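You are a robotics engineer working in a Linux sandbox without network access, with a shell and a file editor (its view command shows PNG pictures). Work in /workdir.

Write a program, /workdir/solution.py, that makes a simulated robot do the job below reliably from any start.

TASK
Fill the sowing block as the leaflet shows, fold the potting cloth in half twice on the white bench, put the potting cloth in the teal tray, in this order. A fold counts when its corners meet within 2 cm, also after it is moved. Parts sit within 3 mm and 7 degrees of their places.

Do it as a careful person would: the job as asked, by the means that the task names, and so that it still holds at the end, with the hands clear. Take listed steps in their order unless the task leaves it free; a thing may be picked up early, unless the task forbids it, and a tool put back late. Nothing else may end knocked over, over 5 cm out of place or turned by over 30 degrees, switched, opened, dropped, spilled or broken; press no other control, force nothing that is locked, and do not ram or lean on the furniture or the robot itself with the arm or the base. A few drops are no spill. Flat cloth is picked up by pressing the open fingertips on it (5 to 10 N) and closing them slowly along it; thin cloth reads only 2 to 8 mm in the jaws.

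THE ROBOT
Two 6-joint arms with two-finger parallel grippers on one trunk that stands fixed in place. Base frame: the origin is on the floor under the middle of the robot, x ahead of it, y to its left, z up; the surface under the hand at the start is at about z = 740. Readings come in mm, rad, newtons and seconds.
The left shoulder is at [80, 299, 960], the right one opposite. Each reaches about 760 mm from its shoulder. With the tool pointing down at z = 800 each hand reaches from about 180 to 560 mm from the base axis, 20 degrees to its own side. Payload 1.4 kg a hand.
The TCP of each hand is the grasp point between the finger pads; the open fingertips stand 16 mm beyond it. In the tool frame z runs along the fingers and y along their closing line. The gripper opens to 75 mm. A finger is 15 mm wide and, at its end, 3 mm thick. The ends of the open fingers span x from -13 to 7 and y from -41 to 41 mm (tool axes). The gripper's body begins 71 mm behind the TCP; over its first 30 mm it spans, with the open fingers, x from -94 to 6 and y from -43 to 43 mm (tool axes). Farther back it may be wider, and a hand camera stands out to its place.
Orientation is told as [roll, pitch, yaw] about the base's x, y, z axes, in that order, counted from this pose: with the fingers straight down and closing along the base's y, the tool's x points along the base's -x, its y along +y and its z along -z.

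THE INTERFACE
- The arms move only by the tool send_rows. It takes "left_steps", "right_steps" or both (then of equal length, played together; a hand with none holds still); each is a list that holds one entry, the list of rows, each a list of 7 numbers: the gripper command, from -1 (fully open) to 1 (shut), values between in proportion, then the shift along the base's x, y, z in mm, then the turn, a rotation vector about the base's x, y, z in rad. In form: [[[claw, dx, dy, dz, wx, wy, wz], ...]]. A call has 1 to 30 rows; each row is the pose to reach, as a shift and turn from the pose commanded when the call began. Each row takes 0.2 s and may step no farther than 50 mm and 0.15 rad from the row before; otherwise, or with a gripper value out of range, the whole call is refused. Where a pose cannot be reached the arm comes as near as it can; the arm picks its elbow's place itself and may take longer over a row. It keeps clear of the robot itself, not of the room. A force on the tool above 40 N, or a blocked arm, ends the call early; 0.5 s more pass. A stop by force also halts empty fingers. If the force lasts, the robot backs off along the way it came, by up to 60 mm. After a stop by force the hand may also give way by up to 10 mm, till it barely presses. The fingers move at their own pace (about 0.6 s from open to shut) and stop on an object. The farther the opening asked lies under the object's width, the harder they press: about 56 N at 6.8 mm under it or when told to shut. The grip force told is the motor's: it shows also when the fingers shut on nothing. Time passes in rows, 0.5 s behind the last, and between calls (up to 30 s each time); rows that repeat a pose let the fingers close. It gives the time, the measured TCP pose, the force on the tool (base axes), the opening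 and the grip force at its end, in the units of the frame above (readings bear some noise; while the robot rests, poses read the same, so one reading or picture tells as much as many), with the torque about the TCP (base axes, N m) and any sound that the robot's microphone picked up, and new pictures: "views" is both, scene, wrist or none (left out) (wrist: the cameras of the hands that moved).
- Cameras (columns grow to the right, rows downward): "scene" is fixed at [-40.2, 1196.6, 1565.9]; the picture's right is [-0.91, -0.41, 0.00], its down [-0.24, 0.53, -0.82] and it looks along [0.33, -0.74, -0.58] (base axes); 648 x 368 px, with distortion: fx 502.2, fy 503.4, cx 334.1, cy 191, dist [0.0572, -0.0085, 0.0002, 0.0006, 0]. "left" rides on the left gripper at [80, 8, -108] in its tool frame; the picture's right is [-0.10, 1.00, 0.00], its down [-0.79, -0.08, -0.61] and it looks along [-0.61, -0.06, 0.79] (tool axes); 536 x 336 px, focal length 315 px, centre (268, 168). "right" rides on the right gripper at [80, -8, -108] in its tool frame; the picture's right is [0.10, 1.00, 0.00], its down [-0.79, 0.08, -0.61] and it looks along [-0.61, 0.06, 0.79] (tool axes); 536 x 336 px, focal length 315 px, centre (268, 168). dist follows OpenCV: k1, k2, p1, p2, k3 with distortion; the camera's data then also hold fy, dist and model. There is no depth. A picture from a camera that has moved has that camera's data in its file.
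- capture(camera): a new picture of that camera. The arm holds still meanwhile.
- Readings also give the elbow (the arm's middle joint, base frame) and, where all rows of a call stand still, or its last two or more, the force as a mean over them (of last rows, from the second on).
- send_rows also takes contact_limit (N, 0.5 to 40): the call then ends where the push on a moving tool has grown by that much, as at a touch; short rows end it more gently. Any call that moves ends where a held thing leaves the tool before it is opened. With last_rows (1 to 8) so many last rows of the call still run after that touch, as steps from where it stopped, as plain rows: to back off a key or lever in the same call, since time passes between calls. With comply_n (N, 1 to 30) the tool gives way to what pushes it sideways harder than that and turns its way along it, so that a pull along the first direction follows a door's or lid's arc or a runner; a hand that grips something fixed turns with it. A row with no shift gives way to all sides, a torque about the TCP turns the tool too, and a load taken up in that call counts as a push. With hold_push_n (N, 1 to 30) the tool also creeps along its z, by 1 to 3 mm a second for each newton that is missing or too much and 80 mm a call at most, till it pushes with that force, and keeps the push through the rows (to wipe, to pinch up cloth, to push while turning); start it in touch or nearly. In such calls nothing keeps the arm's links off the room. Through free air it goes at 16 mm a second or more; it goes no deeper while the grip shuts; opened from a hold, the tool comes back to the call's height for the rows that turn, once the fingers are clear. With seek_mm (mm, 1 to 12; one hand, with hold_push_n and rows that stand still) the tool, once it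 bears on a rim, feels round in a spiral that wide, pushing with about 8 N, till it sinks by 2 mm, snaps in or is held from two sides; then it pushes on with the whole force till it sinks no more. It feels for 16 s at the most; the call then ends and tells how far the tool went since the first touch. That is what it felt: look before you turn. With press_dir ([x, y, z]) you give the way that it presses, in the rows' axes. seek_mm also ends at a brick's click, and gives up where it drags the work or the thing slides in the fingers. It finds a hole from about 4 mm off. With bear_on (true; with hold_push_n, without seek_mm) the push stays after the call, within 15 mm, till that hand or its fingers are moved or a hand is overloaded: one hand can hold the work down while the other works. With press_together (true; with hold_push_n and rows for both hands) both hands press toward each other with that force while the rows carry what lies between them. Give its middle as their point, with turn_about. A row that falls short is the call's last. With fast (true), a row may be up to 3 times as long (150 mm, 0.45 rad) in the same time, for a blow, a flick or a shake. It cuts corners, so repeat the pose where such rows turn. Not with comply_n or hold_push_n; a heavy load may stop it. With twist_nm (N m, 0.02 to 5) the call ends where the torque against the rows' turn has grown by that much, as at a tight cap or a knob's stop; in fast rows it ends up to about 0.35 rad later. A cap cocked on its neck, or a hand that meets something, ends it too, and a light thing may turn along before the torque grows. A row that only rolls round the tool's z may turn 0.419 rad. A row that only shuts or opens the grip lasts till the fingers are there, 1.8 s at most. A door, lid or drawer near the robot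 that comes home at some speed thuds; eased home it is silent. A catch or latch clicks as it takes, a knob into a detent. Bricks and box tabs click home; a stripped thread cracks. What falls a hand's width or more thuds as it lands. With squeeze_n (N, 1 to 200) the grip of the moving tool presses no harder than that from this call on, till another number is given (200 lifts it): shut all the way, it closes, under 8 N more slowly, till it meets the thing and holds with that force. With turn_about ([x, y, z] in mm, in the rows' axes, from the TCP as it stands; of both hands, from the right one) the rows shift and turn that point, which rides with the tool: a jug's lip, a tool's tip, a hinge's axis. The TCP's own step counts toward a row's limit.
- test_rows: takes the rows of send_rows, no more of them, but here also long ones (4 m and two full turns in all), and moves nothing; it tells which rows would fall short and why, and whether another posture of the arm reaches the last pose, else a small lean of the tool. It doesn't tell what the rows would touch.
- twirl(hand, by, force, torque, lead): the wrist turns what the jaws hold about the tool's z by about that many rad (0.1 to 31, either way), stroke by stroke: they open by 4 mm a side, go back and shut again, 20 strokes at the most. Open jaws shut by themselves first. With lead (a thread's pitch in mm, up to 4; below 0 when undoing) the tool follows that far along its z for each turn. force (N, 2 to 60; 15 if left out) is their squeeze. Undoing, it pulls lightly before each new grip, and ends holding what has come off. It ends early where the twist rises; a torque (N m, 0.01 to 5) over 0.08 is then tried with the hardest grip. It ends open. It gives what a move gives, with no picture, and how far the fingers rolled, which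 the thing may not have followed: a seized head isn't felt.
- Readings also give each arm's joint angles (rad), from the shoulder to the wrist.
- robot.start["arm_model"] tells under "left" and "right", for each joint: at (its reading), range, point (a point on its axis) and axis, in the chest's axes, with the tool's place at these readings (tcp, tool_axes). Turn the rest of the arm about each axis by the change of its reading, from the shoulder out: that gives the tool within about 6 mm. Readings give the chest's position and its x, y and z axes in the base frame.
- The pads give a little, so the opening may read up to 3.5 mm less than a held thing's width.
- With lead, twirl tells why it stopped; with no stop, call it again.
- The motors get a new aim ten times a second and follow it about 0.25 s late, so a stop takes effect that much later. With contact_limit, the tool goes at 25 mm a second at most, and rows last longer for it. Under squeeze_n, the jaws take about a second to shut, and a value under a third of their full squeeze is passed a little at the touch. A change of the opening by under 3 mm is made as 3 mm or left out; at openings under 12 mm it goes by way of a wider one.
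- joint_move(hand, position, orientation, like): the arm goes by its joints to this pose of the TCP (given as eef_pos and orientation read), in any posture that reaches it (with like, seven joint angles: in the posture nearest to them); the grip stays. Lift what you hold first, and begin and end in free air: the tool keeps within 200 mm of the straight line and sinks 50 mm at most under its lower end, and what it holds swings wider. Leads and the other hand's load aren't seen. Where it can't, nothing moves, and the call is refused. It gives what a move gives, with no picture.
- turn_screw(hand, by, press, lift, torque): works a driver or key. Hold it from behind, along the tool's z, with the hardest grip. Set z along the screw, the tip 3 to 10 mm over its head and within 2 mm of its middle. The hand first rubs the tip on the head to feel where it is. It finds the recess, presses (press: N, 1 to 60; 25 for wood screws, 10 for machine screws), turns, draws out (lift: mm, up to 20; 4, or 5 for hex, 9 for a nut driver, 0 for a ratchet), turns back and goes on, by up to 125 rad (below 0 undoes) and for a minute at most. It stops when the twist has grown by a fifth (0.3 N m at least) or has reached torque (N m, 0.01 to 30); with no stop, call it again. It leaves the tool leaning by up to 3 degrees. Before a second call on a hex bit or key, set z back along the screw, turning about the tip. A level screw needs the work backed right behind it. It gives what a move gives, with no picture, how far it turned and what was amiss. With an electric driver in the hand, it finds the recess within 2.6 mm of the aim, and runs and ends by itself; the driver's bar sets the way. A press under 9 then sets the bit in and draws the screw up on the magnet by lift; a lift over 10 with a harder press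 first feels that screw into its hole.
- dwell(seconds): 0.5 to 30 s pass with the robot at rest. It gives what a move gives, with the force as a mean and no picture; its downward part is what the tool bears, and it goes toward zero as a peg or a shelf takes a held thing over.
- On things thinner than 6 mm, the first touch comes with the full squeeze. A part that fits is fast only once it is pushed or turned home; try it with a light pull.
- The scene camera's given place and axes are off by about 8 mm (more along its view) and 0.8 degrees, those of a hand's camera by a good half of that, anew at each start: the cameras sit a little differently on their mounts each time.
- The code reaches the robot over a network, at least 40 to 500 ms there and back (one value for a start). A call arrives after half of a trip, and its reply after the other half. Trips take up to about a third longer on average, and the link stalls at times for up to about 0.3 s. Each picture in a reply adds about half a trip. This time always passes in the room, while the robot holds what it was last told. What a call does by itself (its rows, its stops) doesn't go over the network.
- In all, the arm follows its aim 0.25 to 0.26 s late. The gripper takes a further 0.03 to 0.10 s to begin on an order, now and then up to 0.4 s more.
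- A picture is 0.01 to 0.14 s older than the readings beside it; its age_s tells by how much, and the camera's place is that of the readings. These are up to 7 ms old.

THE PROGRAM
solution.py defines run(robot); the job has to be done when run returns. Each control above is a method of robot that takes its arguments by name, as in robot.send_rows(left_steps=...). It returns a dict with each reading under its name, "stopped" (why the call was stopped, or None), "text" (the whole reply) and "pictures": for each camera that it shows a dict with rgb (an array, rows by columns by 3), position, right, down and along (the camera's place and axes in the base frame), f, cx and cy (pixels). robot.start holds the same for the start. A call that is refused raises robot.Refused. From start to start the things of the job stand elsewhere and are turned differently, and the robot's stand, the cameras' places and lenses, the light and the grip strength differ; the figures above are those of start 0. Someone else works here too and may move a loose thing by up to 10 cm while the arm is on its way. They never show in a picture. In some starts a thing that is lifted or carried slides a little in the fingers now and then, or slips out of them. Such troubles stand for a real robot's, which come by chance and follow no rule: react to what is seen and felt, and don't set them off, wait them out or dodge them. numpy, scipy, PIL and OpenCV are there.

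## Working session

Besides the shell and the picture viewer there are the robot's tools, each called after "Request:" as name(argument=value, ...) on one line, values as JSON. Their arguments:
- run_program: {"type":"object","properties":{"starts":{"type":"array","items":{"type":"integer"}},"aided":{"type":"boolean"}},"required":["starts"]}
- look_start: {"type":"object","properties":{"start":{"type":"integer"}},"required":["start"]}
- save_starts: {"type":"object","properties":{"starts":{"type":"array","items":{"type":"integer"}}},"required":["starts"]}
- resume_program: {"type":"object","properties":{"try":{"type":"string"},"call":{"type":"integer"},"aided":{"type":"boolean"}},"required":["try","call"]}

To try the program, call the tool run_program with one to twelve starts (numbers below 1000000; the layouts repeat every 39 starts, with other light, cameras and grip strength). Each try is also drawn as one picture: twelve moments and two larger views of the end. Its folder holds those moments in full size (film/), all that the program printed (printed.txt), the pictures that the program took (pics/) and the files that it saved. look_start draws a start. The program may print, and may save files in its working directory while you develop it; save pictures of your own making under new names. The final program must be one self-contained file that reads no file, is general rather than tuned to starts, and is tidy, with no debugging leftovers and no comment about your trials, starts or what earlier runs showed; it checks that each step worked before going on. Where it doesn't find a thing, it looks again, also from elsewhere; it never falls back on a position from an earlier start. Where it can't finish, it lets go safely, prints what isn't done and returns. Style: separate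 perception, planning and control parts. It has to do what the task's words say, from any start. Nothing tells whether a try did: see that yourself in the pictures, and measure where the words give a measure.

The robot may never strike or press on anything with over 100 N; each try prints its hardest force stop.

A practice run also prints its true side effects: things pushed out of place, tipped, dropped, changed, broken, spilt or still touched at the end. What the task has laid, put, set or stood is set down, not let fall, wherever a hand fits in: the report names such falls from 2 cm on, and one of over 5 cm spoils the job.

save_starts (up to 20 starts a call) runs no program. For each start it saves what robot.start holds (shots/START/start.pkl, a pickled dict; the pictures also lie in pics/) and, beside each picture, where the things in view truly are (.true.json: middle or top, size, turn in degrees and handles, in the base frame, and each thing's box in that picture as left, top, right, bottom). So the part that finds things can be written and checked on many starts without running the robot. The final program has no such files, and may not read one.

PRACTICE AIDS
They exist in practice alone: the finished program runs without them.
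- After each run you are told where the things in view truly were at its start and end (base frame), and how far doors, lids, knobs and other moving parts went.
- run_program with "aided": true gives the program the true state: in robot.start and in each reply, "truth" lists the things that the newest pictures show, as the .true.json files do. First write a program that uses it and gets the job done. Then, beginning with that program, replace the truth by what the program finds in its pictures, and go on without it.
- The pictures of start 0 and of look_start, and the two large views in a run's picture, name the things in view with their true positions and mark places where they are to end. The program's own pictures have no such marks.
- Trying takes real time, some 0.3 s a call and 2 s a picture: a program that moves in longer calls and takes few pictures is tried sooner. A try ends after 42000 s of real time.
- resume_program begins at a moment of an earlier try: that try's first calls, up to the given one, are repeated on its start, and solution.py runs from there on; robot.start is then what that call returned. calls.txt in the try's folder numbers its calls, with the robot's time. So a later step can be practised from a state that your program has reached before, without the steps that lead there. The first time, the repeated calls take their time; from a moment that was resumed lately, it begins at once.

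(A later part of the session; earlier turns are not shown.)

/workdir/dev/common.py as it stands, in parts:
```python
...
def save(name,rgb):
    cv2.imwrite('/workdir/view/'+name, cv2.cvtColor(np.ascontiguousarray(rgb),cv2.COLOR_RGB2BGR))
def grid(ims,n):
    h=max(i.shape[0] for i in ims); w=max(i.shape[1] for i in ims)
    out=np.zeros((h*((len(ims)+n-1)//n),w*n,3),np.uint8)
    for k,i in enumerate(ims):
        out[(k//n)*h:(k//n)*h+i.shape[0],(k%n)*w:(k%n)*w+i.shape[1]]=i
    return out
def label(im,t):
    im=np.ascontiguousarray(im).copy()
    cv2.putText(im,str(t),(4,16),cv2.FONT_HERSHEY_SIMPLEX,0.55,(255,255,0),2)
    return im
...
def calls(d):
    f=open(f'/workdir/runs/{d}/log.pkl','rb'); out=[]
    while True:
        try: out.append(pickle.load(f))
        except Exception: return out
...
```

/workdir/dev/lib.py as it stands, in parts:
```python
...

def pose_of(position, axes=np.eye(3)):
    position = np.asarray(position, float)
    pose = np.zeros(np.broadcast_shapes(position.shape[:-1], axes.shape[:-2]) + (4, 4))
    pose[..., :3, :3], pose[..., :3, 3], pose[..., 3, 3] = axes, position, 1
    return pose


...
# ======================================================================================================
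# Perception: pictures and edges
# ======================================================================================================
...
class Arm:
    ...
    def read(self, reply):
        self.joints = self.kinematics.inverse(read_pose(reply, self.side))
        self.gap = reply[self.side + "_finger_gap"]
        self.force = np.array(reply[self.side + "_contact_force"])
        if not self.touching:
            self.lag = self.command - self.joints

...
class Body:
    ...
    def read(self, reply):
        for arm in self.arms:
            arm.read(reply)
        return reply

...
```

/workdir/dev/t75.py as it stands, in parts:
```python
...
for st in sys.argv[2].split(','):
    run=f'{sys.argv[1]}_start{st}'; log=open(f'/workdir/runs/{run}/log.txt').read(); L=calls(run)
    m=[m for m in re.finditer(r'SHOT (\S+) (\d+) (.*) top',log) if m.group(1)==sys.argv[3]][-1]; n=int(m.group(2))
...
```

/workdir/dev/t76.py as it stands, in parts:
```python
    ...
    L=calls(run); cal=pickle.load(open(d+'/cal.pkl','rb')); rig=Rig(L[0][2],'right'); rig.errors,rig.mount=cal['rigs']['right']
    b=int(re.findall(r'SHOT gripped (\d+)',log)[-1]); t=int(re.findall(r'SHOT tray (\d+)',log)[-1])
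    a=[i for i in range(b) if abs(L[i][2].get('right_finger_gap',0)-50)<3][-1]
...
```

Request:
run_program(starts=[2,11,12,13,16,23,55,94,133,172,211,250], aided=true)

```text
start 2: the program ran to its end; ended at 410 s after 252 calls; force stops 0; side effects: none; picture: runs/066_start2/film.png
truly, at the start (base frame, mm): sowing block middle [602.0, 335.0, 754.0], turned -88.0 degrees; red seed tube middle [461.0, 261.0, 769.0], turned 18.0 degrees; yellow seed tube middle [381.0, 247.0, 769.0], turned -112.0 degrees; blue seed tube middle [480.0, 395.0, 769.0], turned -179.0 degrees; green seed tube middle [518.0, 515.0, 769.0], turned -113.0 degrees; purple seed tube middle [424.0, 319.0, 769.0], turned -180.0 degrees; soil tamper middle [424.0, 428.0, 775.0], turned -5.0 degrees; dust blower middle [399.0, 518.0, 782.0], turned 89.0 degrees; leaf brush middle [368.0, 426.0, 781.0], turned -34.0 degrees; dropper bottle middle [464.0, 210.0, 780.0], turned 21.0 degrees; seedling dibber middle [325.0, 114.0, 784.0], turned -52.0 degrees; potting cloth middle [538.0, 19.0, 741.0], its own corners [[355.0, 180.0, 742.0], [369.0, -144.0, 741.0], [712.0, -135.0, 741.0], [698.0, 189.0, 741.0]], 100% lying open; white bench top [648.0, 50.0, 740.0], turned -90.0 degrees; teal tray top [562.0, -343.0, 744.0], turned -69.0 degrees
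truly, at the end (base frame, mm): sowing block middle [602.0, 335.0, 754.0], turned -88.0 degrees; red seed tube middle [461.0, 261.0, 769.0], turned 18.0 degrees; yellow seed tube middle [381.0, 247.0, 769.0], turned -112.0 degrees; blue seed tube middle [480.0, 395.0, 769.0], turned -179.0 degrees; green seed tube middle [518.0, 515.0, 769.0], turned -113.0 degrees; purple seed tube middle [424.0, 319.0, 769.0], turned -180.0 degrees; soil tamper middle [424.0, 428.0, 775.0], turned -5.0 degrees; dust blower middle [399.0, 518.0, 782.0], turned 89.0 degrees; leaf brush middle [368.0, 426.0, 781.0], turned -34.0 degrees; dropper bottle middle [464.0, 210.0, 780.0], turned 21.0 degrees; potting cloth middle [565.0, -349.0, 749.0], its own corners [[456.0, -318.0, 757.0], [463.0, -318.0, 745.0], [459.0, -316.0, 747.0], [464.0, -309.0, 757.0]], 26% lying open; white bench top [648.0, 50.0, 740.0], turned -90.0 degrees; teal tray top [563.0, -343.0, 744.0], turned -69.0 degrees; teal tray middle [563.0, -343.0, 752.0], turned -69.0 degrees; potted olive haworthia middle [913.0, -385.0, 787.0], turned -88.0 degrees; potted blunt-leaved haworthia middle [928.0, -290.0, 778.0], turned -95.0 degrees

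start 11: the program ran to its end; ended at 469 s after 247 calls; force stops 0; side effects: none; picture: runs/066_start11/film.png
truly, at the start (base frame, mm): sowing block middle [598.0, 337.0, 754.0], turned -72.0 degrees; red seed tube middle [437.0, 446.0, 769.0], turned 99.0 degrees; yellow seed tube middle [401.0, 359.0, 769.0], turned -3.0 degrees; blue seed tube middle [552.0, 142.0, 769.0], turned 13.0 degrees; green seed tube middle [464.0, 218.0, 769.0], turned -7.0 degrees; purple seed tube middle [344.0, 147.0, 769.0], turned 26.0 degrees; soil tamper middle [332.0, 318.0, 775.0], turned -93.0 degrees; dust blower middle [287.0, 375.0, 782.0], turned 103.0 degrees; leaf brush middle [390.0, 304.0, 781.0], turned -36.0 degrees; dropper bottle middle [473.0, 120.0, 780.0], turned 164.0 degrees; seedling dibber middle [300.0, 211.0, 784.0], turned 17.0 degrees; potting cloth middle [457.0, -96.0, 741.0], its own corners [[272.0, 62.0, 742.0], [291.0, -261.0, 741.0], [634.0, -247.0, 741.0], [614.0, 76.0, 741.0]], 100% lying open; white bench top [598.0, -50.0, 740.0], turned -90.0 degrees; teal tray top [582.0, -432.0, 744.0], turned -78.0 degrees
truly, at the end (base frame, mm): sowing block middle [598.0, 337.0, 754.0], turned -72.0 degrees; red seed tube middle [437.0, 446.0, 769.0], turned 99.0 degrees; yellow seed tube middle [401.0, 359.0, 769.0], turned -3.0 degrees; blue seed tube middle [552.0, 142.0, 769.0], turned 13.0 degrees; leaf brush middle [390.0, 304.0, 781.0], turned -36.0 degrees; dropper bottle middle [473.0, 120.0, 780.0], turned 164.0 degrees; seedling dibber middle [300.0, 211.0, 784.0], turned 17.0 degrees; potting cloth middle [589.0, -435.0, 749.0], its own corners [[496.0, -379.0, 761.0], [498.0, -381.0, 745.0], [494.0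, -379.0, 747.0], [501.0, -370.0, 757.0]], 27% lying open; white bench top [598.0, -50.0, 740.0], turned -90.0 degrees; teal tray top [582.0, -432.0, 744.0], turned -78.0 degrees; teal tray middle [582.0, -432.0, 752.0], turned -78.0 degrees; potted blunt-leaved haworthia middle [878.0, -390.0, 778.0], turned -95.0 degrees; potted olive haworthia middle [863.0, -485.0, 787.0], turned -88.0 degrees; black point tile middle [301.0, 856.0, 766.0], turned -90.0 degrees; potted sparse haworthia middle [878.0, -580.0, 782.0], turned -81.0 degrees

start 12: the program ran to its end; ended at 418 s after 255 calls; force stops 0; side effects: none; picture: runs/066_start12/film.png
truly, at the start (base frame, mm): sowing block middle [676.0, 299.0, 754.0], turned -73.0 degrees; red seed tube middle [481.0, 439.0, 769.0], turned 110.0 degrees; yellow seed tube middle [379.0, 232.0, 769.0], turned 161.0 degrees; blue seed tube middle [474.0, 162.0, 769.0], turned 109.0 degrees; green seed tube middle [332.0, 110.0, 769.0], turned 102.0 degrees; purple seed tube middle [336.0, 291.0, 769.0], turned 71.0 degrees; soil tamper middle [529.0, 166.0, 775.0], turned 84.0 degrees; dust blower middle [478.0, 251.0, 782.0], turned -126.0 degrees; leaf brush middle [537.0, 346.0, 781.0], turned -121.0 degrees; dropper bottle middle [431.0, 111.0, 780.0], turned -172.0 degrees; seedling dibber middle [367.0, 346.0, 784.0], turned 129.0 degrees; potting cloth middle [532.0, -103.0, 741.0], its own corners [[341.0, 47.0, 742.0], [373.0, -275.0, 741.0], [714.0, -247.0, 741.0], [682.0, 75.0, 741.0]], 100% lying open; white bench top [648.0, -50.0, 740.0], turned -90.0 degrees; teal tray top [624.0, -404.0, 744.0], turned -89.0 degrees
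truly, at the end (base frame, mm): sowing block middle [676.0, 299.0, 754.0], turned -73.0 degrees; red seed tube middle [481.0, 439.0, 769.0], turned 110.0 degrees; blue seed tube middle [474.0, 162.0, 769.0], turned 109.0 degrees; green seed tube middle [332.0, 110.0, 769.0], turned 102.0 degrees; purple seed tube middle [336.0, 291.0, 769.0], turned 71.0 degrees; soil tamper middle [529.0, 166.0, 775.0], turned 84.0 degrees; dust blower middle [478.0, 251.0, 782.0], turned -126.0 degrees; leaf brush middle [537.0, 346.0, 781.0], turned -121.0 degrees; seedling dibber middle [367.0, 346.0, 784.0], turned 129.0 degrees; potting cloth middle [632.0, -410.0, 749.0], its own corners [[557.0, -330.0, 762.0], [558.0, -332.0, 745.0], [556.0, -330.0, 747.0], [563.0, -322.0, 757.0]], 26% lying open; white bench top [648.0, -50.0, 740.0], turned -90.0 degrees; teal tray top [624.0, -404.0, 744.0], turned -89.0 degrees; teal tray middle [624.0, -404.0, 752.0], turned -89.0 degrees; black point tile middle [351.0, 856.0, 766.0], turned -90.0 degrees

start 13: the program ran to its end; ended at 573 s after 277 calls; force stops 0; side effects: none; picture: runs/066_start13/film.png
truly, at the start (base frame, mm): sowing block middle [623.0, 280.0, 754.0], turned -88.0 degrees; red seed tube middle [672.0, 474.0, 769.0], turned 107.0 degrees; yellow seed tube middle [474.0, 239.0, 769.0], turned 177.0 degrees; blue seed tube middle [526.0, 207.0, 769.0], turned 41.0 degrees; green seed tube middle [496.0, 316.0, 769.0], turned -158.0 degrees; purple seed tube middle [453.0, 480.0, 769.0], turned 36.0 degrees; soil tamper middle [341.0, 192.0, 775.0], turned -159.0 degrees; dust blower middle [434.0, 379.0, 782.0], turned -24.0 degrees; leaf brush middle [400.0, 163.0,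 781.0], turned -118.0 degrees; dropper bottle middle [465.0, 160.0, 780.0], turned 138.0 degrees; seedling dibber middle [386.0, 468.0, 784.0], turned -163.0 degrees; potting cloth middle [562.0, -51.0, 741.0], its own corners [[371.0, 99.0, 742.0], [403.0, -223.0, 741.0], [744.0, -195.0, 741.0], [712.0, 127.0, 741.0]], 100% lying open; white bench top [648.0, 0.0, 740.0], turned -90.0 degrees; teal tray top [611.0, -352.0, 744.0], turned -95.0 degrees
truly, at the end (base frame, mm): sowing block middle [623.0, 280.0, 754.0], turned -88.0 degrees; red seed tube middle [672.0, 474.0, 769.0], turned 107.0 degrees; yellow seed tube middle [474.0, 239.0, 769.0], turned 177.0 degrees; blue seed tube middle [526.0, 207.0, 769.0], turned 41.0 degrees; green seed tube middle [496.0, 316.0, 769.0], turned -158.0 degrees; purple seed tube middle [453.0, 480.0, 769.0], turned 36.0 degrees; soil tamper middle [341.0, 192.0, 775.0], turned -159.0 degrees; dust blower middle [434.0, 379.0, 782.0], turned -24.0 degrees; leaf brush middle [400.0, 163.0, 781.0], turned -118.0 degrees; dropper bottle middle [465.0, 160.0, 780.0], turned 138.0 degrees; seedling dibber middle [386.0, 468.0, 784.0], turned -163.0 degrees; potting cloth middle [606.0, -355.0, 749.0], its own corners [[525.0, -281.0, 766.0], [527.0, -282.0, 745.0], [526.0, -279.0, 747.0], [542.0, -280.0, 760.0]], 26% lying open; white bench top [648.0, 0.0, 740.0], turned -90.0 degrees; teal tray top [611.0, -352.0, 744.0], turned -95.0 degrees; teal tray middle [611.0, -352.0, 752.0], turned -95.0 degrees

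start 16: the program ran to its end; ended at 422 s after 258 calls; force stops 0; side effects: none; picture: runs/066_start16/film.png
truly, at the start (base frame, mm): sowing block middle [499.0, 247.0, 754.0], turned -96.0 degrees; red seed tube middle [197.0, 170.0, 769.0], turned -68.0 degrees; yellow seed tube middle [308.0, 392.0, 769.0], turned 50.0 degrees; blue seed tube middle [356.0, 390.0, 769.0], turned -172.0 degrees; green seed tube middle [210.0, 452.0, 769.0], turned -107.0 degrees; purple seed tube middle [184.0, 294.0, 769.0], turned -54.0 degrees; soil tamper middle [307.0, 143.0, 775.0], turned 129.0 degrees; dust blower middle [359.0, 301.0, 782.0], turned -43.0 degrees; leaf brush middle [221.0, 356.0, 781.0], turned 102.0 degrees; dropper bottle middle [277.0, 293.0, 780.0], turned -9.0 degrees; seedling dibber middle [312.0, 219.0, 784.0], turned -116.0 degrees; potting cloth middle [379.0, -95.0, 741.0], its own corners [[187.0, 54.0, 742.0], [221.0, -268.0, 741.0], [562.0, -238.0, 741.0], [528.0, 84.0, 741.0]], 100% lying open; white bench top [498.0, -50.0, 740.0], turned -90.0 degrees; teal tray top [497.0, -458.0, 744.0], turned -101.0 degrees
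truly, at the end (base frame, mm): sowing block middle [499.0, 247.0, 754.0], turned -96.0 degrees; red seed tube middle [197.0, 170.0, 769.0], turned -68.0 degrees; yellow seed tube middle [308.0, 392.0, 769.0], turned 50.0 degrees; blue seed tube middle [356.0, 390.0, 769.0], turned -172.0 degrees; green seed tube middle [210.0, 452.0, 769.0], turned -107.0 degrees; purple seed tube middle [184.0, 294.0, 769.0], turned -54.0 degrees; soil tamper middle [307.0, 143.0, 775.0], turned 129.0 degrees; dust blower middle [359.0, 301.0, 782.0], turned -43.0 degrees; leaf brush middle [221.0, 356.0, 781.0], turned 102.0 degrees; dropper bottle middle [277.0, 293.0, 780.0], turned -9.0 degrees; seedling dibber middle [312.0, 219.0, 784.0], turned -116.0 degrees; potting cloth middle [495.0, -459.0, 749.0], its own corners [[410.0, -387.0, 763.0], [418.0, -387.0, 745.0], [415.0, -385.0, 747.0], [420.0, -380.0, 762.0]], 26% lying open; white bench top [498.0, -50.0, 740.0], turned -90.0 degrees; teal tray top [497.0, -458.0, 744.0], turned -101.0 degrees; teal tray middle [497.0, -458.0, 752.0], turned -101.0 degrees; potted olive haworthia middle [763.0, -485.0, 787.0], turned -88.0 degrees

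start 23: the program ran to its end; ended at 482 s after 279 calls; force stops 0; side effects: none; picture: runs/066_start23/film.png
truly, at the start (base frame, mm): sowing block middle [634.0, 317.0, 754.0], turned -136.0 degrees; red seed tube middle [496.0, 102.0, 769.0], turned 103.0 degrees; yellow seed tube middle [463.0, 477.0, 769.0], turned 175.0 degrees; blue seed tube middle [445.0, 114.0, 769.0], turned -31.0 degrees; green seed tube middle [361.0, 245.0, 769.0], turned -168.0 degrees; purple seed tube middle [336.0, 317.0, 769.0], turned -143.0 degrees; soil tamper middle [465.0, 384.0, 775.0], turned 179.0 degrees; dust blower middle [400.0, 183.0, 782.0], turned -84.0 degrees; leaf brush middle [358.0, 111.0, 781.0], turned 102.0 degrees; dropper bottle middle [421.0, 236.0, 780.0], turned -96.0 degrees; seedling dibber middle [405.0, 337.0, 784.0], turned 12.0 degrees; potting cloth middle [574.0, -100.0, 741.0], its own corners [[385.0, 53.0, 742.0], [412.0, -269.0, 741.0], [754.0, -246.0, 741.0], [727.0, 76.0, 741.0]], 100% lying open; white bench top [648.0, -50.0, 740.0], turned -90.0 degrees; teal tray top [640.0, -447.0, 744.0], turned -96.0 degrees
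truly, at the end (base frame, mm): sowing block middle [634.0, 317.0, 754.0], turned -136.0 degrees; red seed tube middle [496.0, 102.0, 769.0], turned 103.0 degrees; yellow seed tube middle [463.0, 477.0, 769.0], turned 175.0 degrees; soil tamper middle [465.0, 384.0, 775.0], turned 179.0 degrees; dropper bottle middle [421.0, 236.0, 780.0], turned -96.0 degrees; seedling dibber middle [405.0, 337.0, 784.0], turned 12.0 degrees; potting cloth middle [649.0, -454.0, 750.0], its own corners [[588.0, -361.0, 762.0], [588.0, -364.0, 745.0], [587.0, -362.0, 747.0], [598.0, -355.0, 753.0]], 26% lying open; white bench top [648.0, -50.0, 740.0], turned -90.0 degrees; teal tray top [640.0, -447.0, 744.0], turned -96.0 degrees; teal tray middle [640.0, -447.0, 752.0], turned -96.0 degrees; black point tile middle [351.0, 856.0, 766.0], turned -90.0 degrees

start 55: the program ran to its end; ended at 421 s after 246 calls; force stops 0; side effects: none; picture: runs/066_start55/film.png
truly, at the start (base frame, mm): sowing block middle [499.0, 247.0, 754.0], turned -96.0 degrees; red seed tube middle [197.0, 170.0, 769.0], turned -68.0 degrees; yellow seed tube middle [308.0, 392.0, 769.0], turned 50.0 degrees; blue seed tube middle [356.0, 390.0, 769.0], turned -172.0 degrees; green seed tube middle [210.0, 452.0, 769.0], turned -107.0 degrees; purple seed tube middle [184.0, 294.0, 769.0], turned -54.0 degrees; soil tamper middle [307.0, 143.0, 775.0], turned 129.0 degrees; dust blower middle [359.0, 301.0, 782.0], turned -43.0 degrees; leaf brush middle [221.0, 356.0, 781.0], turned 102.0 degrees; dropper bottle middle [277.0, 293.0, 780.0], turned -9.0 degrees; seedling dibber middle [312.0, 219.0, 784.0], turned -116.0 degrees; potting cloth middle [379.0,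 -95.0, 741.0], its own corners [[187.0, 54.0, 742.0], [221.0, -268.0, 741.0], [562.0, -238.0, 741.0], [528.0, 84.0, 741.0]], 100% lying open; white bench top [498.0, -50.0, 740.0], turned -90.0 degrees; sowing leaflet middle [720.0, 210.0, 873.0], turned -87.0 degrees
truly, at the end (base frame, mm): sowing block middle [499.0, 247.0, 754.0], turned -96.0 degrees; yellow seed tube middle [308.0, 392.0, 769.0], turned 50.0 degrees; blue seed tube middle [356.0, 390.0, 769.0], turned -172.0 degrees; green seed tube middle [210.0, 452.0, 769.0], turned -107.0 degrees; purple seed tube middle [184.0, 294.0, 769.0], turned -54.0 degrees; soil tamper middle [307.0, 143.0, 775.0], turned 129.0 degrees; dust blower middle [359.0, 301.0, 782.0], turned -43.0 degrees; leaf brush middle [221.0, 356.0, 781.0], turned 102.0 degrees; dropper bottle middle [277.0, 293.0, 780.0], turned -9.0 degrees; seedling dibber middle [312.0, 219.0, 784.0], turned -116.0 degrees; potting cloth middle [498.0, -463.0, 749.0], its own corners [[428.0, -374.0, 759.0], [430.0, -379.0, 745.0], [430.0, -376.0, 747.0], [443.0, -368.0, 750.0]], 27% lying open; white bench top [498.0, -50.0, 740.0], turned -90.0 degrees; teal tray top [497.0, -458.0, 744.0], turned -101.0 degrees; teal tray middle [497.0, -458.0, 752.0], turned -101.0 degrees; potted olive haworthia middle [763.0, -485.0, 787.0], turned -88.0 degrees; potted blunt-leaved haworthia middle [778.0, -390.0, 778.0], turned -95.0 degrees

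start 94: the program ran to its end; ended at 458 s after 282 calls; force stops 0; side effects: none; picture: runs/066_start94/film.png
truly, at the start (base frame, mm): sowing block middle [499.0, 247.0, 754.0], turned -96.0 degrees; red seed tube middle [197.0, 170.0, 769.0], turned -68.0 degrees; yellow seed tube middle [308.0, 392.0, 769.0], turned 50.0 degrees; blue seed tube middle [356.0, 390.0, 769.0], turned -172.0 degrees; green seed tube middle [210.0, 452.0, 769.0], turned -107.0 degrees; purple seed tube middle [184.0, 294.0, 769.0], turned -54.0 degrees; soil tamper middle [307.0, 143.0, 775.0], turned 129.0 degrees; dust blower middle [359.0, 301.0, 782.0], turned -43.0 degrees; leaf brush middle [221.0, 356.0, 781.0], turned 102.0 degrees; dropper bottle middle [277.0, 293.0, 780.0], turned -9.0 degrees; seedling dibber middle [312.0, 219.0, 784.0], turned -116.0 degrees; potting cloth middle [379.0, -95.0, 741.0], its own corners [[187.0, 54.0, 742.0], [221.0, -268.0, 741.0], [562.0, -238.0, 741.0], [528.0, 84.0, 741.0]], 100% lying open; white bench top [498.0, -50.0, 740.0], turned -90.0 degrees
truly, at the end (base frame, mm): sowing block middle [499.0, 247.0, 754.0], turned -96.0 degrees; red seed tube middle [197.0, 170.0, 769.0], turned -68.0 degrees; yellow seed tube middle [308.0, 392.0, 769.0], turned 50.0 degrees; blue seed tube middle [356.0, 390.0, 769.0], turned -172.0 degrees; green seed tube middle [210.0, 452.0, 769.0], turned -107.0 degrees; purple seed tube middle [184.0, 294.0, 769.0], turned -54.0 degrees; soil tamper middle [307.0, 143.0, 775.0], turned 129.0 degrees; dust blower middle [359.0, 301.0, 782.0], turned -43.0 degrees; leaf brush middle [221.0, 356.0, 781.0], turned 102.0 degrees; dropper bottle middle [277.0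, 293.0, 780.0], turned -9.0 degrees; seedling dibber middle [312.0, 219.0, 784.0], turned -116.0 degrees; potting cloth middle [495.0, -467.0, 749.0], its own corners [[422.0, -386.0, 760.0], [419.0, -389.0, 745.0], [419.0, -386.0, 747.0], [429.0, -381.0, 752.0]], 27% lying open; white bench top [498.0, -50.0, 740.0], turned -90.0 degrees; teal tray top [497.0, -458.0, 744.0], turned -101.0 degrees; teal tray middle [497.0, -458.0, 752.0], turned -101.0 degrees; potted olive haworthia middle [763.0, -485.0, 787.0], turned -88.0 degrees

start 133: the program ran to its end; ended at 502 s after 253 calls; force stops 0; side effects: none; picture: runs/066_start133/film.png
truly, at the start (base frame, mm): sowing block middle [499.0, 247.0, 754.0], turned -96.0 degrees; red seed tube middle [197.0, 170.0, 769.0], turned -68.0 degrees; yellow seed tube middle [308.0, 392.0, 769.0], turned 50.0 degrees; blue seed tube middle [356.0, 390.0, 769.0], turned -172.0 degrees; green seed tube middle [210.0, 452.0, 769.0], turned -107.0 degrees; purple seed tube middle [184.0, 294.0, 769.0], turned -54.0 degrees; soil tamper middle [307.0, 143.0, 775.0], turned 129.0 degrees; dust blower middle [359.0, 301.0, 782.0], turned -43.0 degrees; leaf brush middle [221.0, 356.0, 781.0], turned 102.0 degrees; dropper bottle middle [277.0, 293.0, 780.0], turned -9.0 degrees; seedling dibber middle [312.0, 219.0, 784.0], turned -116.0 degrees; potting cloth middle [379.0, -95.0, 741.0], its own corners [[187.0, 54.0, 742.0], [221.0, -268.0, 741.0], [562.0, -238.0, 741.0], [528.0, 84.0, 741.0]], 100% lying open; white bench top [498.0, -50.0, 740.0], turned -90.0 degrees; teal tray top [497.0, -458.0, 744.0], turned -101.0 degrees
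truly, at the end (base frame, mm): sowing block middle [499.0, 247.0, 754.0], turned -96.0 degrees; yellow seed tube middle [308.0, 392.0, 769.0], turned 50.0 degrees; blue seed tube middle [356.0, 390.0, 769.0], turned -172.0 degrees; green seed tube middle [210.0, 452.0, 769.0], turned -107.0 degrees; purple seed tube middle [184.0, 294.0, 769.0], turned -54.0 degrees; soil tamper middle [307.0, 143.0, 775.0], turned 129.0 degrees; dust blower middle [359.0, 301.0, 782.0], turned -43.0 degrees; leaf brush middle [221.0, 356.0, 781.0], turned 102.0 degrees; dropper bottle middle [277.0, 293.0, 780.0], turned -9.0 degrees; seedling dibber middle [312.0, 219.0, 784.0], turned -116.0 degrees; potting cloth middle [493.0, -468.0, 749.0], its own corners [[395.0, -412.0, 757.0], [421.0, -389.0, 745.0], [417.0, -385.0, 747.0], [424.0, -381.0, 754.0]], 28% lying open; teal tray top [497.0, -458.0, 744.0], turned -101.0 degrees; teal tray middle [497.0, -458.0, 752.0], turned -101.0 degrees; potted blunt-leaved haworthia middle [778.0, -390.0, 778.0], turned -95.0 degrees; potted olive haworthia middle [763.0, -485.0, 787.0], turned -88.0 degrees

start 172: the program ran to its end; ended at 558 s after 294 calls; force stops 0; side effects: none; picture: runs/066_start172/film.png
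truly, at the start (base frame, mm): sowing block middle [499.0, 247.0, 754.0], turned -96.0 degrees; red seed tube middle [197.0, 170.0, 769.0], turned -68.0 degrees; yellow seed tube middle [308.0, 392.0, 769.0], turned 50.0 degrees; blue seed tube middle [356.0, 390.0, 769.0], turned -172.0 degrees; green seed tube middle [210.0, 452.0, 769.0], turned -107.0 degrees; purple seed tube middle [184.0, 294.0, 769.0], turned -54.0 degrees; soil tamper middle [307.0, 143.0, 775.0], turned 129.0 degrees; dust blower middle [359.0, 301.0, 782.0], turned -43.0 degrees; leaf brush middle [221.0, 356.0, 781.0], turned 102.0 degrees; dropper bottle middle [277.0, 293.0, 780.0], turned -9.0 degrees; seedling dibber middle [312.0, 219.0, 784.0], turned -116.0 degrees; potting cloth middle [379.0, -95.0, 741.0], its own corners [[187.0, 54.0, 742.0], [221.0, -268.0, 741.0], [562.0, -238.0, 741.0], [528.0, 84.0, 741.0]], 100% lying open; white bench top [498.0, -50.0, 740.0], turned -90.0 degrees; sowing leaflet middle [720.0, 210.0, 873.0], turned -87.0 degrees
truly, at the end (base frame, mm): sowing block middle [499.0, 247.0, 754.0], turned -96.0 degrees; red seed tube middle [197.0, 170.0, 769.0], turned -68.0 degrees; yellow seed tube middle [308.0, 392.0, 769.0], turned 50.0 degrees; blue seed tube middle [356.0, 390.0, 769.0], turned -172.0 degrees; green seed tube middle [210.0, 452.0, 769.0], turned -107.0 degrees; purple seed tube middle [184.0, 294.0, 769.0], turned -54.0 degrees; soil tamper middle [307.0, 143.0, 775.0], turned 129.0 degrees; dust blower middle [359.0, 301.0, 782.0], turned -43.0 degrees; leaf brush middle [221.0, 356.0, 781.0], turned 102.0 degrees; dropper bottle middle [277.0, 293.0, 780.0], turned -9.0 degrees; seedling dibber middle [312.0, 219.0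, 784.0], turned -116.0 degrees; potting cloth middle [495.0, -461.0, 749.0], its own corners [[418.0, -376.0, 760.0], [424.0, -379.0, 745.0], [423.0, -377.0, 747.0], [429.0, -375.0, 758.0]], 26% lying open; white bench top [498.0, -50.0, 740.0], turned -90.0 degrees; teal tray top [497.0, -458.0, 744.0], turned -101.0 degrees; teal tray middle [497.0, -458.0, 752.0], turned -101.0 degrees; potted olive haworthia middle [763.0, -485.0, 787.0], turned -88.0 degrees

start 211: the program ran to its end; ended at 428 s after 261 calls; force stops 0; side effects: none; picture: runs/066_start211/film.png
truly, at the start (base frame, mm): sowing block middle [499.0, 247.0, 754.0], turned -96.0 degrees; red seed tube middle [197.0, 170.0, 769.0], turned -68.0 degrees; yellow seed tube middle [308.0, 392.0, 769.0], turned 50.0 degrees; blue seed tube middle [356.0, 390.0, 769.0], turned -172.0 degrees; green seed tube middle [210.0, 452.0, 769.0], turned -107.0 degrees; purple seed tube middle [184.0, 294.0, 769.0], turned -54.0 degrees; soil tamper middle [307.0, 143.0, 775.0], turned 129.0 degrees; dust blower middle [359.0, 301.0, 782.0], turned -43.0 degrees; leaf brush middle [221.0, 356.0, 781.0], turned 102.0 degrees; dropper bottle middle [277.0, 293.0, 780.0], turned -9.0 degrees; seedling dibber middle [312.0, 219.0, 784.0], turned -116.0 degrees; potting cloth middle [379.0, -95.0, 741.0], its own corners [[187.0, 54.0, 742.0], [221.0, -268.0, 741.0], [562.0, -238.0, 741.0], [528.0, 84.0, 741.0]], 100% lying open; white bench top [498.0, -50.0, 740.0], turned -90.0 degrees
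truly, at the end (base frame, mm): sowing block middle [499.0, 247.0, 754.0], turned -96.0 degrees; yellow seed tube middle [308.0, 392.0, 769.0], turned 50.0 degrees; blue seed tube middle [356.0, 390.0, 769.0], turned -172.0 degrees; green seed tube middle [210.0, 452.0, 769.0], turned -107.0 degrees; purple seed tube middle [184.0, 294.0, 769.0], turned -54.0 degrees; dust blower middle [359.0, 301.0, 782.0], turned -43.0 degrees; leaf brush middle [221.0, 356.0, 781.0], turned 102.0 degrees; dropper bottle middle [277.0, 293.0, 780.0], turned -9.0 degrees; seedling dibber middle [312.0, 219.0, 784.0], turned -116.0 degrees; potting cloth middle [490.0, -458.0, 749.0], its own corners [[409.0, -380.0, 763.0], [410.0, -386.0, 745.0], [409.0, -382.0, 747.0], [421.0, -372.0, 749.0]], 26% lying open; white bench top [498.0, -50.0, 740.0], turned -90.0 degrees; teal tray top [497.0, -458.0, 744.0], turned -101.0 degrees; teal tray middle [497.0, -458.0, 752.0], turned -101.0 degrees; potted olive haworthia middle [763.0, -485.0, 787.0], turned -88.0 degrees; potted blunt-leaved haworthia middle [778.0, -390.0, 778.0], turned -95.0 degrees; potted sparse haworthia middle [778.0, -580.0, 782.0], turned -81.0 degrees

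start 250: the program ran to its end; ended at 432 s after 259 calls; force stops 0; side effects: none; picture: runs/066_start250/film.png
truly, at the start (base frame, mm): sowing block middle [499.0, 247.0, 754.0], turned -96.0 degrees; red seed tube middle [197.0, 170.0, 769.0], turned -68.0 degrees; yellow seed tube middle [308.0, 392.0, 769.0], turned 50.0 degrees; blue seed tube middle [356.0, 390.0, 769.0], turned -172.0 degrees; green seed tube middle [210.0, 452.0, 769.0], turned -107.0 degrees; purple seed tube middle [184.0, 294.0, 769.0], turned -54.0 degrees; soil tamper middle [307.0, 143.0, 775.0], turned 129.0 degrees; dust blower middle [359.0, 301.0, 782.0], turned -43.0 degrees; leaf brush middle [221.0, 356.0, 781.0], turned 102.0 degrees; dropper bottle middle [277.0, 293.0, 780.0], turned -9.0 degrees; seedling dibber middle [312.0, 219.0, 784.0], turned -116.0 degrees; potting cloth middle [379.0, -95.0, 741.0], its own corners [[187.0, 54.0, 742.0], [221.0, -268.0, 741.0], [562.0, -238.0, 741.0], [528.0, 84.0, 741.0]], 100% lying open; white bench top [498.0, -50.0, 740.0], turned -90.0 degrees; sowing leaflet middle [720.0, 210.0, 873.0], turned -87.0 degrees
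truly, at the end (base frame, mm): sowing block middle [499.0, 247.0, 754.0], turned -96.0 degrees; red seed tube middle [197.0, 170.0, 769.0], turned -68.0 degrees; yellow seed tube middle [308.0, 392.0, 769.0], turned 50.0 degrees; blue seed tube middle [356.0, 390.0, 769.0], turned -172.0 degrees; green seed tube middle [210.0, 452.0, 769.0], turned -107.0 degrees; purple seed tube middle [184.0, 294.0, 769.0], turned -54.0 degrees; soil tamper middle [307.0, 143.0, 775.0], turned 129.0 degrees; dust blower middle [359.0, 301.0, 782.0], turned -43.0 degrees; leaf brush middle [221.0, 356.0, 781.0], turned 102.0 degrees; dropper bottle middle [277.0, 293.0, 780.0], turned -9.0 degrees; seedling dibber middle [312.0, 219.0, 784.0], turned -116.0 degrees; potting cloth middle [494.0, -465.0, 749.0], its own corners [[426.0, -384.0, 762.0], [421.0, -382.0, 745.0], [420.0, -378.0, 747.0], [432.0, -376.0, 750.0]], 27% lying open; teal tray top [497.0, -458.0, 744.0], turned -101.0 degrees; teal tray middle [497.0, -458.0, 752.0], turned -101.0 degrees; potted olive haworthia middle [763.0, -485.0, 787.0], turned -88.0 degrees; potted sparse haworthia middle [778.0, -580.0, 782.0], turned -81.0 degrees
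```

```bash
cd /workdir; python3 dev/sp.py 066 fold,gripped,tray; python3 dev/t74.py 066; python3 dev/t76.py 066 | cut -c1-150; cat dev/sp.py
```

```text
2    g3.9/4.2 | fold 16/12 5,-3,9 7,-9,9 -4,-3,-2 | G3.4 | gripped 17/12 3,-3,10 5,-11,10 -5,-3,-2 | tray 15/12 -1,4,10 4,-7,10 -3,-3,-2
11   g3.9/4.7 | fold 18/15 8,-8,12 12,-8,10 0,-5,-1 | G5.5 | gripped 17/14 7,-9,10 10,-10,9 -2,-5,-2 | tray 17/11 0,-2,14 8,-8,10 -3,-4,-2
12   g3.6/4.5 | fold 18/15 8,-8,12 12,-7,9 -2,-4,-2 | G3.6 | gripped 19/15 9,-6,13 14,-4,9 -1,-4,-2 | tray 17/11 0,-1,15 9,-6,10 -2,-2,-2
13   g3.0/8.2 | fold 27/23 9,-4,17 11,-18,12 -4,0,-2 | G3.4 | gripped 27/23 10,-3,18 12,-17,12 -4,-1,-2 | tray 21/17 -2,1,19 0,-16,13 -3,-1,-2
16   g4.1/4.6 | fold 25/20 14,-4,14 16,-8,13 -3,-3,-2 | G3.5 | gripped 25/19 10,-5,16 15,-11,14 -3,-3,-2 | tray 20/12 -2,5,16 5,-5,15 -2,-3,-2
23   g2.9/3.2 | fold 17/13 5,-8,12 10,-7,4 -2,-2,-2 | G3.2 | gripped 17/13 5,-5,14 11,-5,5 -1,-2,-2 | tray 17/13 1,-1,15 10,-9,6 -2,-2,-2
55   g3.5/3.5 | fold 19/18 6,-3,11 11,-12,3 -4,-1,-2 | G5.8 | gripped 19/18 6,-3,11 10,-11,3 -5,-1,-2 | tray 18/17 2,2,12 10,-11,3 -3,-1,-2
94   g3.5/3.8 | fold 16/15 3,-7,11 7,-11,5 -5,-2,-2 | G4.2 | gripped 17/15 1,-7,13 6,-12,5 -5,-1,-2 | tray 16/13 0,-3,13 6,-10,5 -3,0,-2
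133  g2.8/3.2 | fold 15/11 0,-2,11 5,-8,8 -4,-3,-2 | G5.2 | gripped 17/16 -7,4,13 4,-8,8 -4,-2,-2 | tray 43/42 -29,19,10 5,-7,7 -4,-4,-2
172  g4.2/10.6 | fold 17/12 7,1,12 8,-5,9 -3,-2,-2 | G3.4 | gripped 18/11 6,0,14 7,-7,10 -3,-1,-2 | tray 16/11 0,5,13 3,-6,11 -2,-1,-2
211  g3.1/3.4 | fold 25/25 0,-6,19 16,-14,3 -5,0,-2 | G4.1 | gripped 24/24 3,-6,18 13,-15,2 -5,1,-2 | tray 20/18 2,0,16 11,-11,2 -4,-1,-2
250  g3.5/3.2 | fold 20/11 -6,-7,17 5,-9,3 -4,-1,-2 | G3.2 | gripped 19/11 -4,-6,16 4,-9,3 -4,-1,-2 | tray 18/13 -5,-7,15 3,-12,3 -4,-1,-2
066_start2    out -11.0 in0 36.6,-15.5 in3 30.3,-13.1 dz  1.3 z03  -2| D   1,  0 z  -4 3.9
066_start211  out  -8.5 in0 38.5,-15.4 in3 31.0,-12.3 dz  1.5 z03  -2| D   1,  0 z -29 8.3 3.2 3.2
066_start13   out  -9.6 in0 38.0,-15.2 in3 31.5,-12.0 dz  1.1 z03  -2| D   0,  0 z -10 3.1 3.1 3.1
066_start23   out  -7.4 in0 39.0,-16.3 in3 32.7,-10.6 dz  1.4 z03  -2| D   1,  2 z -28 7.6 7.9 9.0
066_start133  out  -8.0 in0 39.0,-15.5 in3 32.8,-12.0 dz  1.4 z03  -2| D  -1, -0 z -28 9.5 5.5
066_start55   out  -6.9 in0 41.5,-16.4 in3 33.6,-11.8 dz  1.6 z03  -4| D   2,  1 z -29 4.0 4.0
066_start94   out  -5.7 in0 42.0,-14.8 in3 33.9,-11.8 dz  1.5 z03  -2| D  -0,  1 z -30 4.2
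066_start12   out  -8.7 in0 39.7,-15.8 in3 34.0,-11.6 dz  1.4 z03  -2| D   2, -2 z  -5 3.9 3.9
066_start16   out  -5.7 in0 40.1,-14.7 in3 34.2,-10.9 dz  1.6 z03  -2| D  -0,  1 z  -5 6.2
066_start250  out  -7.6 in0 40.7,-16.0 in3 34.3,-12.7 dz  1.7 z03  -2| D   2,  0 z -30 9.7 4.1 4.1
066_start11   out  -7.9 in0 39.4,-16.7 in3 34.3,-12.8 dz  1.3 z03  -2| D   0, -1 z  -5 3.9
066_start172  out  -5.7 in0 41.4,-15.1 in3 35.2,-11.7 dz  1.5 z03  -2| D   0,  0 z  -3 6.8 6.5 5.3
066_start23   low-c1 -155,-85, 4 up-c0 -124,-79,22 top 40 shut-c1 -129,-91,13 c1move   -0,  1, 0 D0   -1,  3, 2 g 3.2 tilt -22
066_start250  low-c1 -162,-85, 3 up-c0 -114,-71,12 top 31 shut-c1 -134,-86, 8 c1move    0,  0, 0 D0    9,  9,-5 g 3.2 tilt -11
066_start13   low-c1 -147,-89, 5 up-c0 -120,-82,16 top 26 shut-c1 -121,-93, 9 c1move    0,  0, 0 D0    3,  3,-1 g 3.4 tilt -16
066_start172  low-c1 -153,-83, 2 up-c0 -121,-84,17 top 21 shut-c1 -125,-89, 9 c1move   -0,  1, 0 D0    3,  2,-1 g 3.4 tilt  -9
066_start2    low-c1 -154,-84, 4 up-c0 -124,-83,27 top 27 shut-c1 -127,-87, 9 c1move    0,  0, 0 D0   -2,  1, 4 g 3.4 tilt -17
066_start16   low-c1 -148,-84, 4 up-c0 -119,-75,11 top 27 shut-c1 -120,-87,10 c1move    0,  0, 0 D0    4,  9,-6 g 3.5 tilt -14
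066_start12   low-c1 -150,-87, 5 up-c0 -119,-77,17 top 27 shut-c1 -123,-91,12 c1move   -1,  0, 0 D0    2,  6,-5 g 3.6 tilt -21
066_start211  low-c1 -153,-88, 3 up-c0 -116,-82,14 top 21 shut-c1 -128,-91, 6 c1move   -0,  1, 0 D0    7,  1, 0 g 4.1 tilt -14
066_start94   low-c1 -159,-87, 4 up-c0 -125,-79,18 top 33 shut-c1 -132,-88, 9 c1move   -0,  1, 0 D0    3,  2,-2 g 4.2 tilt -13
066_start133  low-c1 -155,-82, 4 up-c0 -121,-83,23 top 25 shut-c1 -127,-84, 9 c1move    0,  0, 0 D0   -8,  5, 3 g 5.2 tilt -12
066_start11   low-c1 -154,-85, 3 up-c0 -127,-81,28 top 37 shut-c1 -131,-87, 6 c1move    0,  0, 0 D0   -1,  1, 5 g 5.5 tilt -22
066_start55   low-c1 -154,-85, 2 up-c0 -128,-84,28 top 21 shut-c1 -129,-89, 6 c1move   -0,  1, 0 D0   -1, -0, 6 g 5.8 tilt  -6
"""sp.py RUN [tags]: corners relative to c2, in the packet's axes"""
import sys,glob,re,numpy as np
tags=(sys.argv[2] if len(sys.argv)>2 else 'fold,tray').split(',')
for d in sorted(glob.glob(f'/workdir/runs/{sys.argv[1]}_start*'),key=lambda d:int(d.split('start')[-1])):
    L=open(d+'/log.txt').read().split('\n'); out=[]; rows=[]; g=''
    for i,l in enumerate(L):
        m=re.search(r'SHOT (\w+) \d+ (\S+ \S+ \S+ \S+) top (\d+) g (\S+) (\S+)',l)
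        if m: rows.append([m[1],np.array([c.split(',') for c in m[2].split()],float),m[3],m[4],m[5],None,None])
        m=re.search(r'RESULT ([OSP]) \w+ \d+ at \S+ \S+ (\S+)',l)
        if m: rows[-1][5:]=m[1],float(m[2])
    for i,(tag,C,top,gl,gr,kind,yaw) in enumerate(rows):
        if tag=='pinched': out.append(f'g{gl}/{gr}')
        if tag=='gripped': out.append(f'G{gr}')
        if tag not in tags or kind=='S' or np.linalg.norm(C[0]-C[2])>90: continue
        if yaw is None: yaw=next((r[6] for r in rows[i:] if r[5]=='P'),0)
        a=np.radians(yaw); R=np.array([[np.cos(a),-np.sin(a),0],[np.sin(a),np.cos(a),0],[0,0,1]]); D=(C-C[2])@R
        sp=np.linalg.norm(C[:,None]-C,axis=2).max(); h=np.linalg.norm((C[:,None]-C)[...,:2],axis=2).max()
        out.append(f'{tag} {sp:.0f}/{h:.0f} '+' '.join('%d,%d,%d'%tuple(np.round(D[k])) for k in (0,3,1)))
    print(d.split('start')[-1].ljust(4),' | '.join(out))
```

```bash
cd /workdir/dev
cat > t77.py <<'EOF'
"""t77.py run_start,... : right wrist at gripped and in, and the last look into the tray"""
from common import *; import re,sys
ims=[]
for run in sys.argv[1].split(','):
    run=run.replace('_','_start'); log=open(f'/workdir/runs/{run}/log.txt').read(); L=calls(run)
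    def norm(im): im=im.astype(float); return (im*170/np.percentile(im,80)).clip(0,255).astype(np.uint8)
    for tag in('gripped','in'):
        n=int(re.findall(rf'SHOT {tag} (\d+)',log)[-1]); ims.append(label(norm(L[n+2][2]['pictures']['right']['rgb'][::-1,::-1][96:,68:468]),run[:3]+' '+run[9:]+' '+tag))
    n=int(re.findall(r'SHOT tray (\d+)',log)[-1]); mid=np.array([x for x in L[n][2]['truth'] if x['name']=='potting cloth'][0]['centre'])
    p=[x[2]['pictures']['right'] for x in L[:n] if 'right' in x[2].get('pictures',{})][-1]
    d=mid-p['position']; z=d@p['along']; u,v=p['cx']+p['f']*(d@p['right'])/z,p['cy']+p['f']*(d@p['down'])/z; s=p['f']*160/z
    ims.append(norm(cv2.warpAffine(p['rgb'],np.array([[-s/200,0,u+s],[0,-s/200,v+s*.6]]),(400,240),flags=cv2.WARP_INVERSE_MAP|cv2.INTER_CUBIC)))
save('a.png',grid(ims,3))
EOF
python3 t77.py 066_133,060_133,060_250,066_94,066_172
```

```text
(no output)
```

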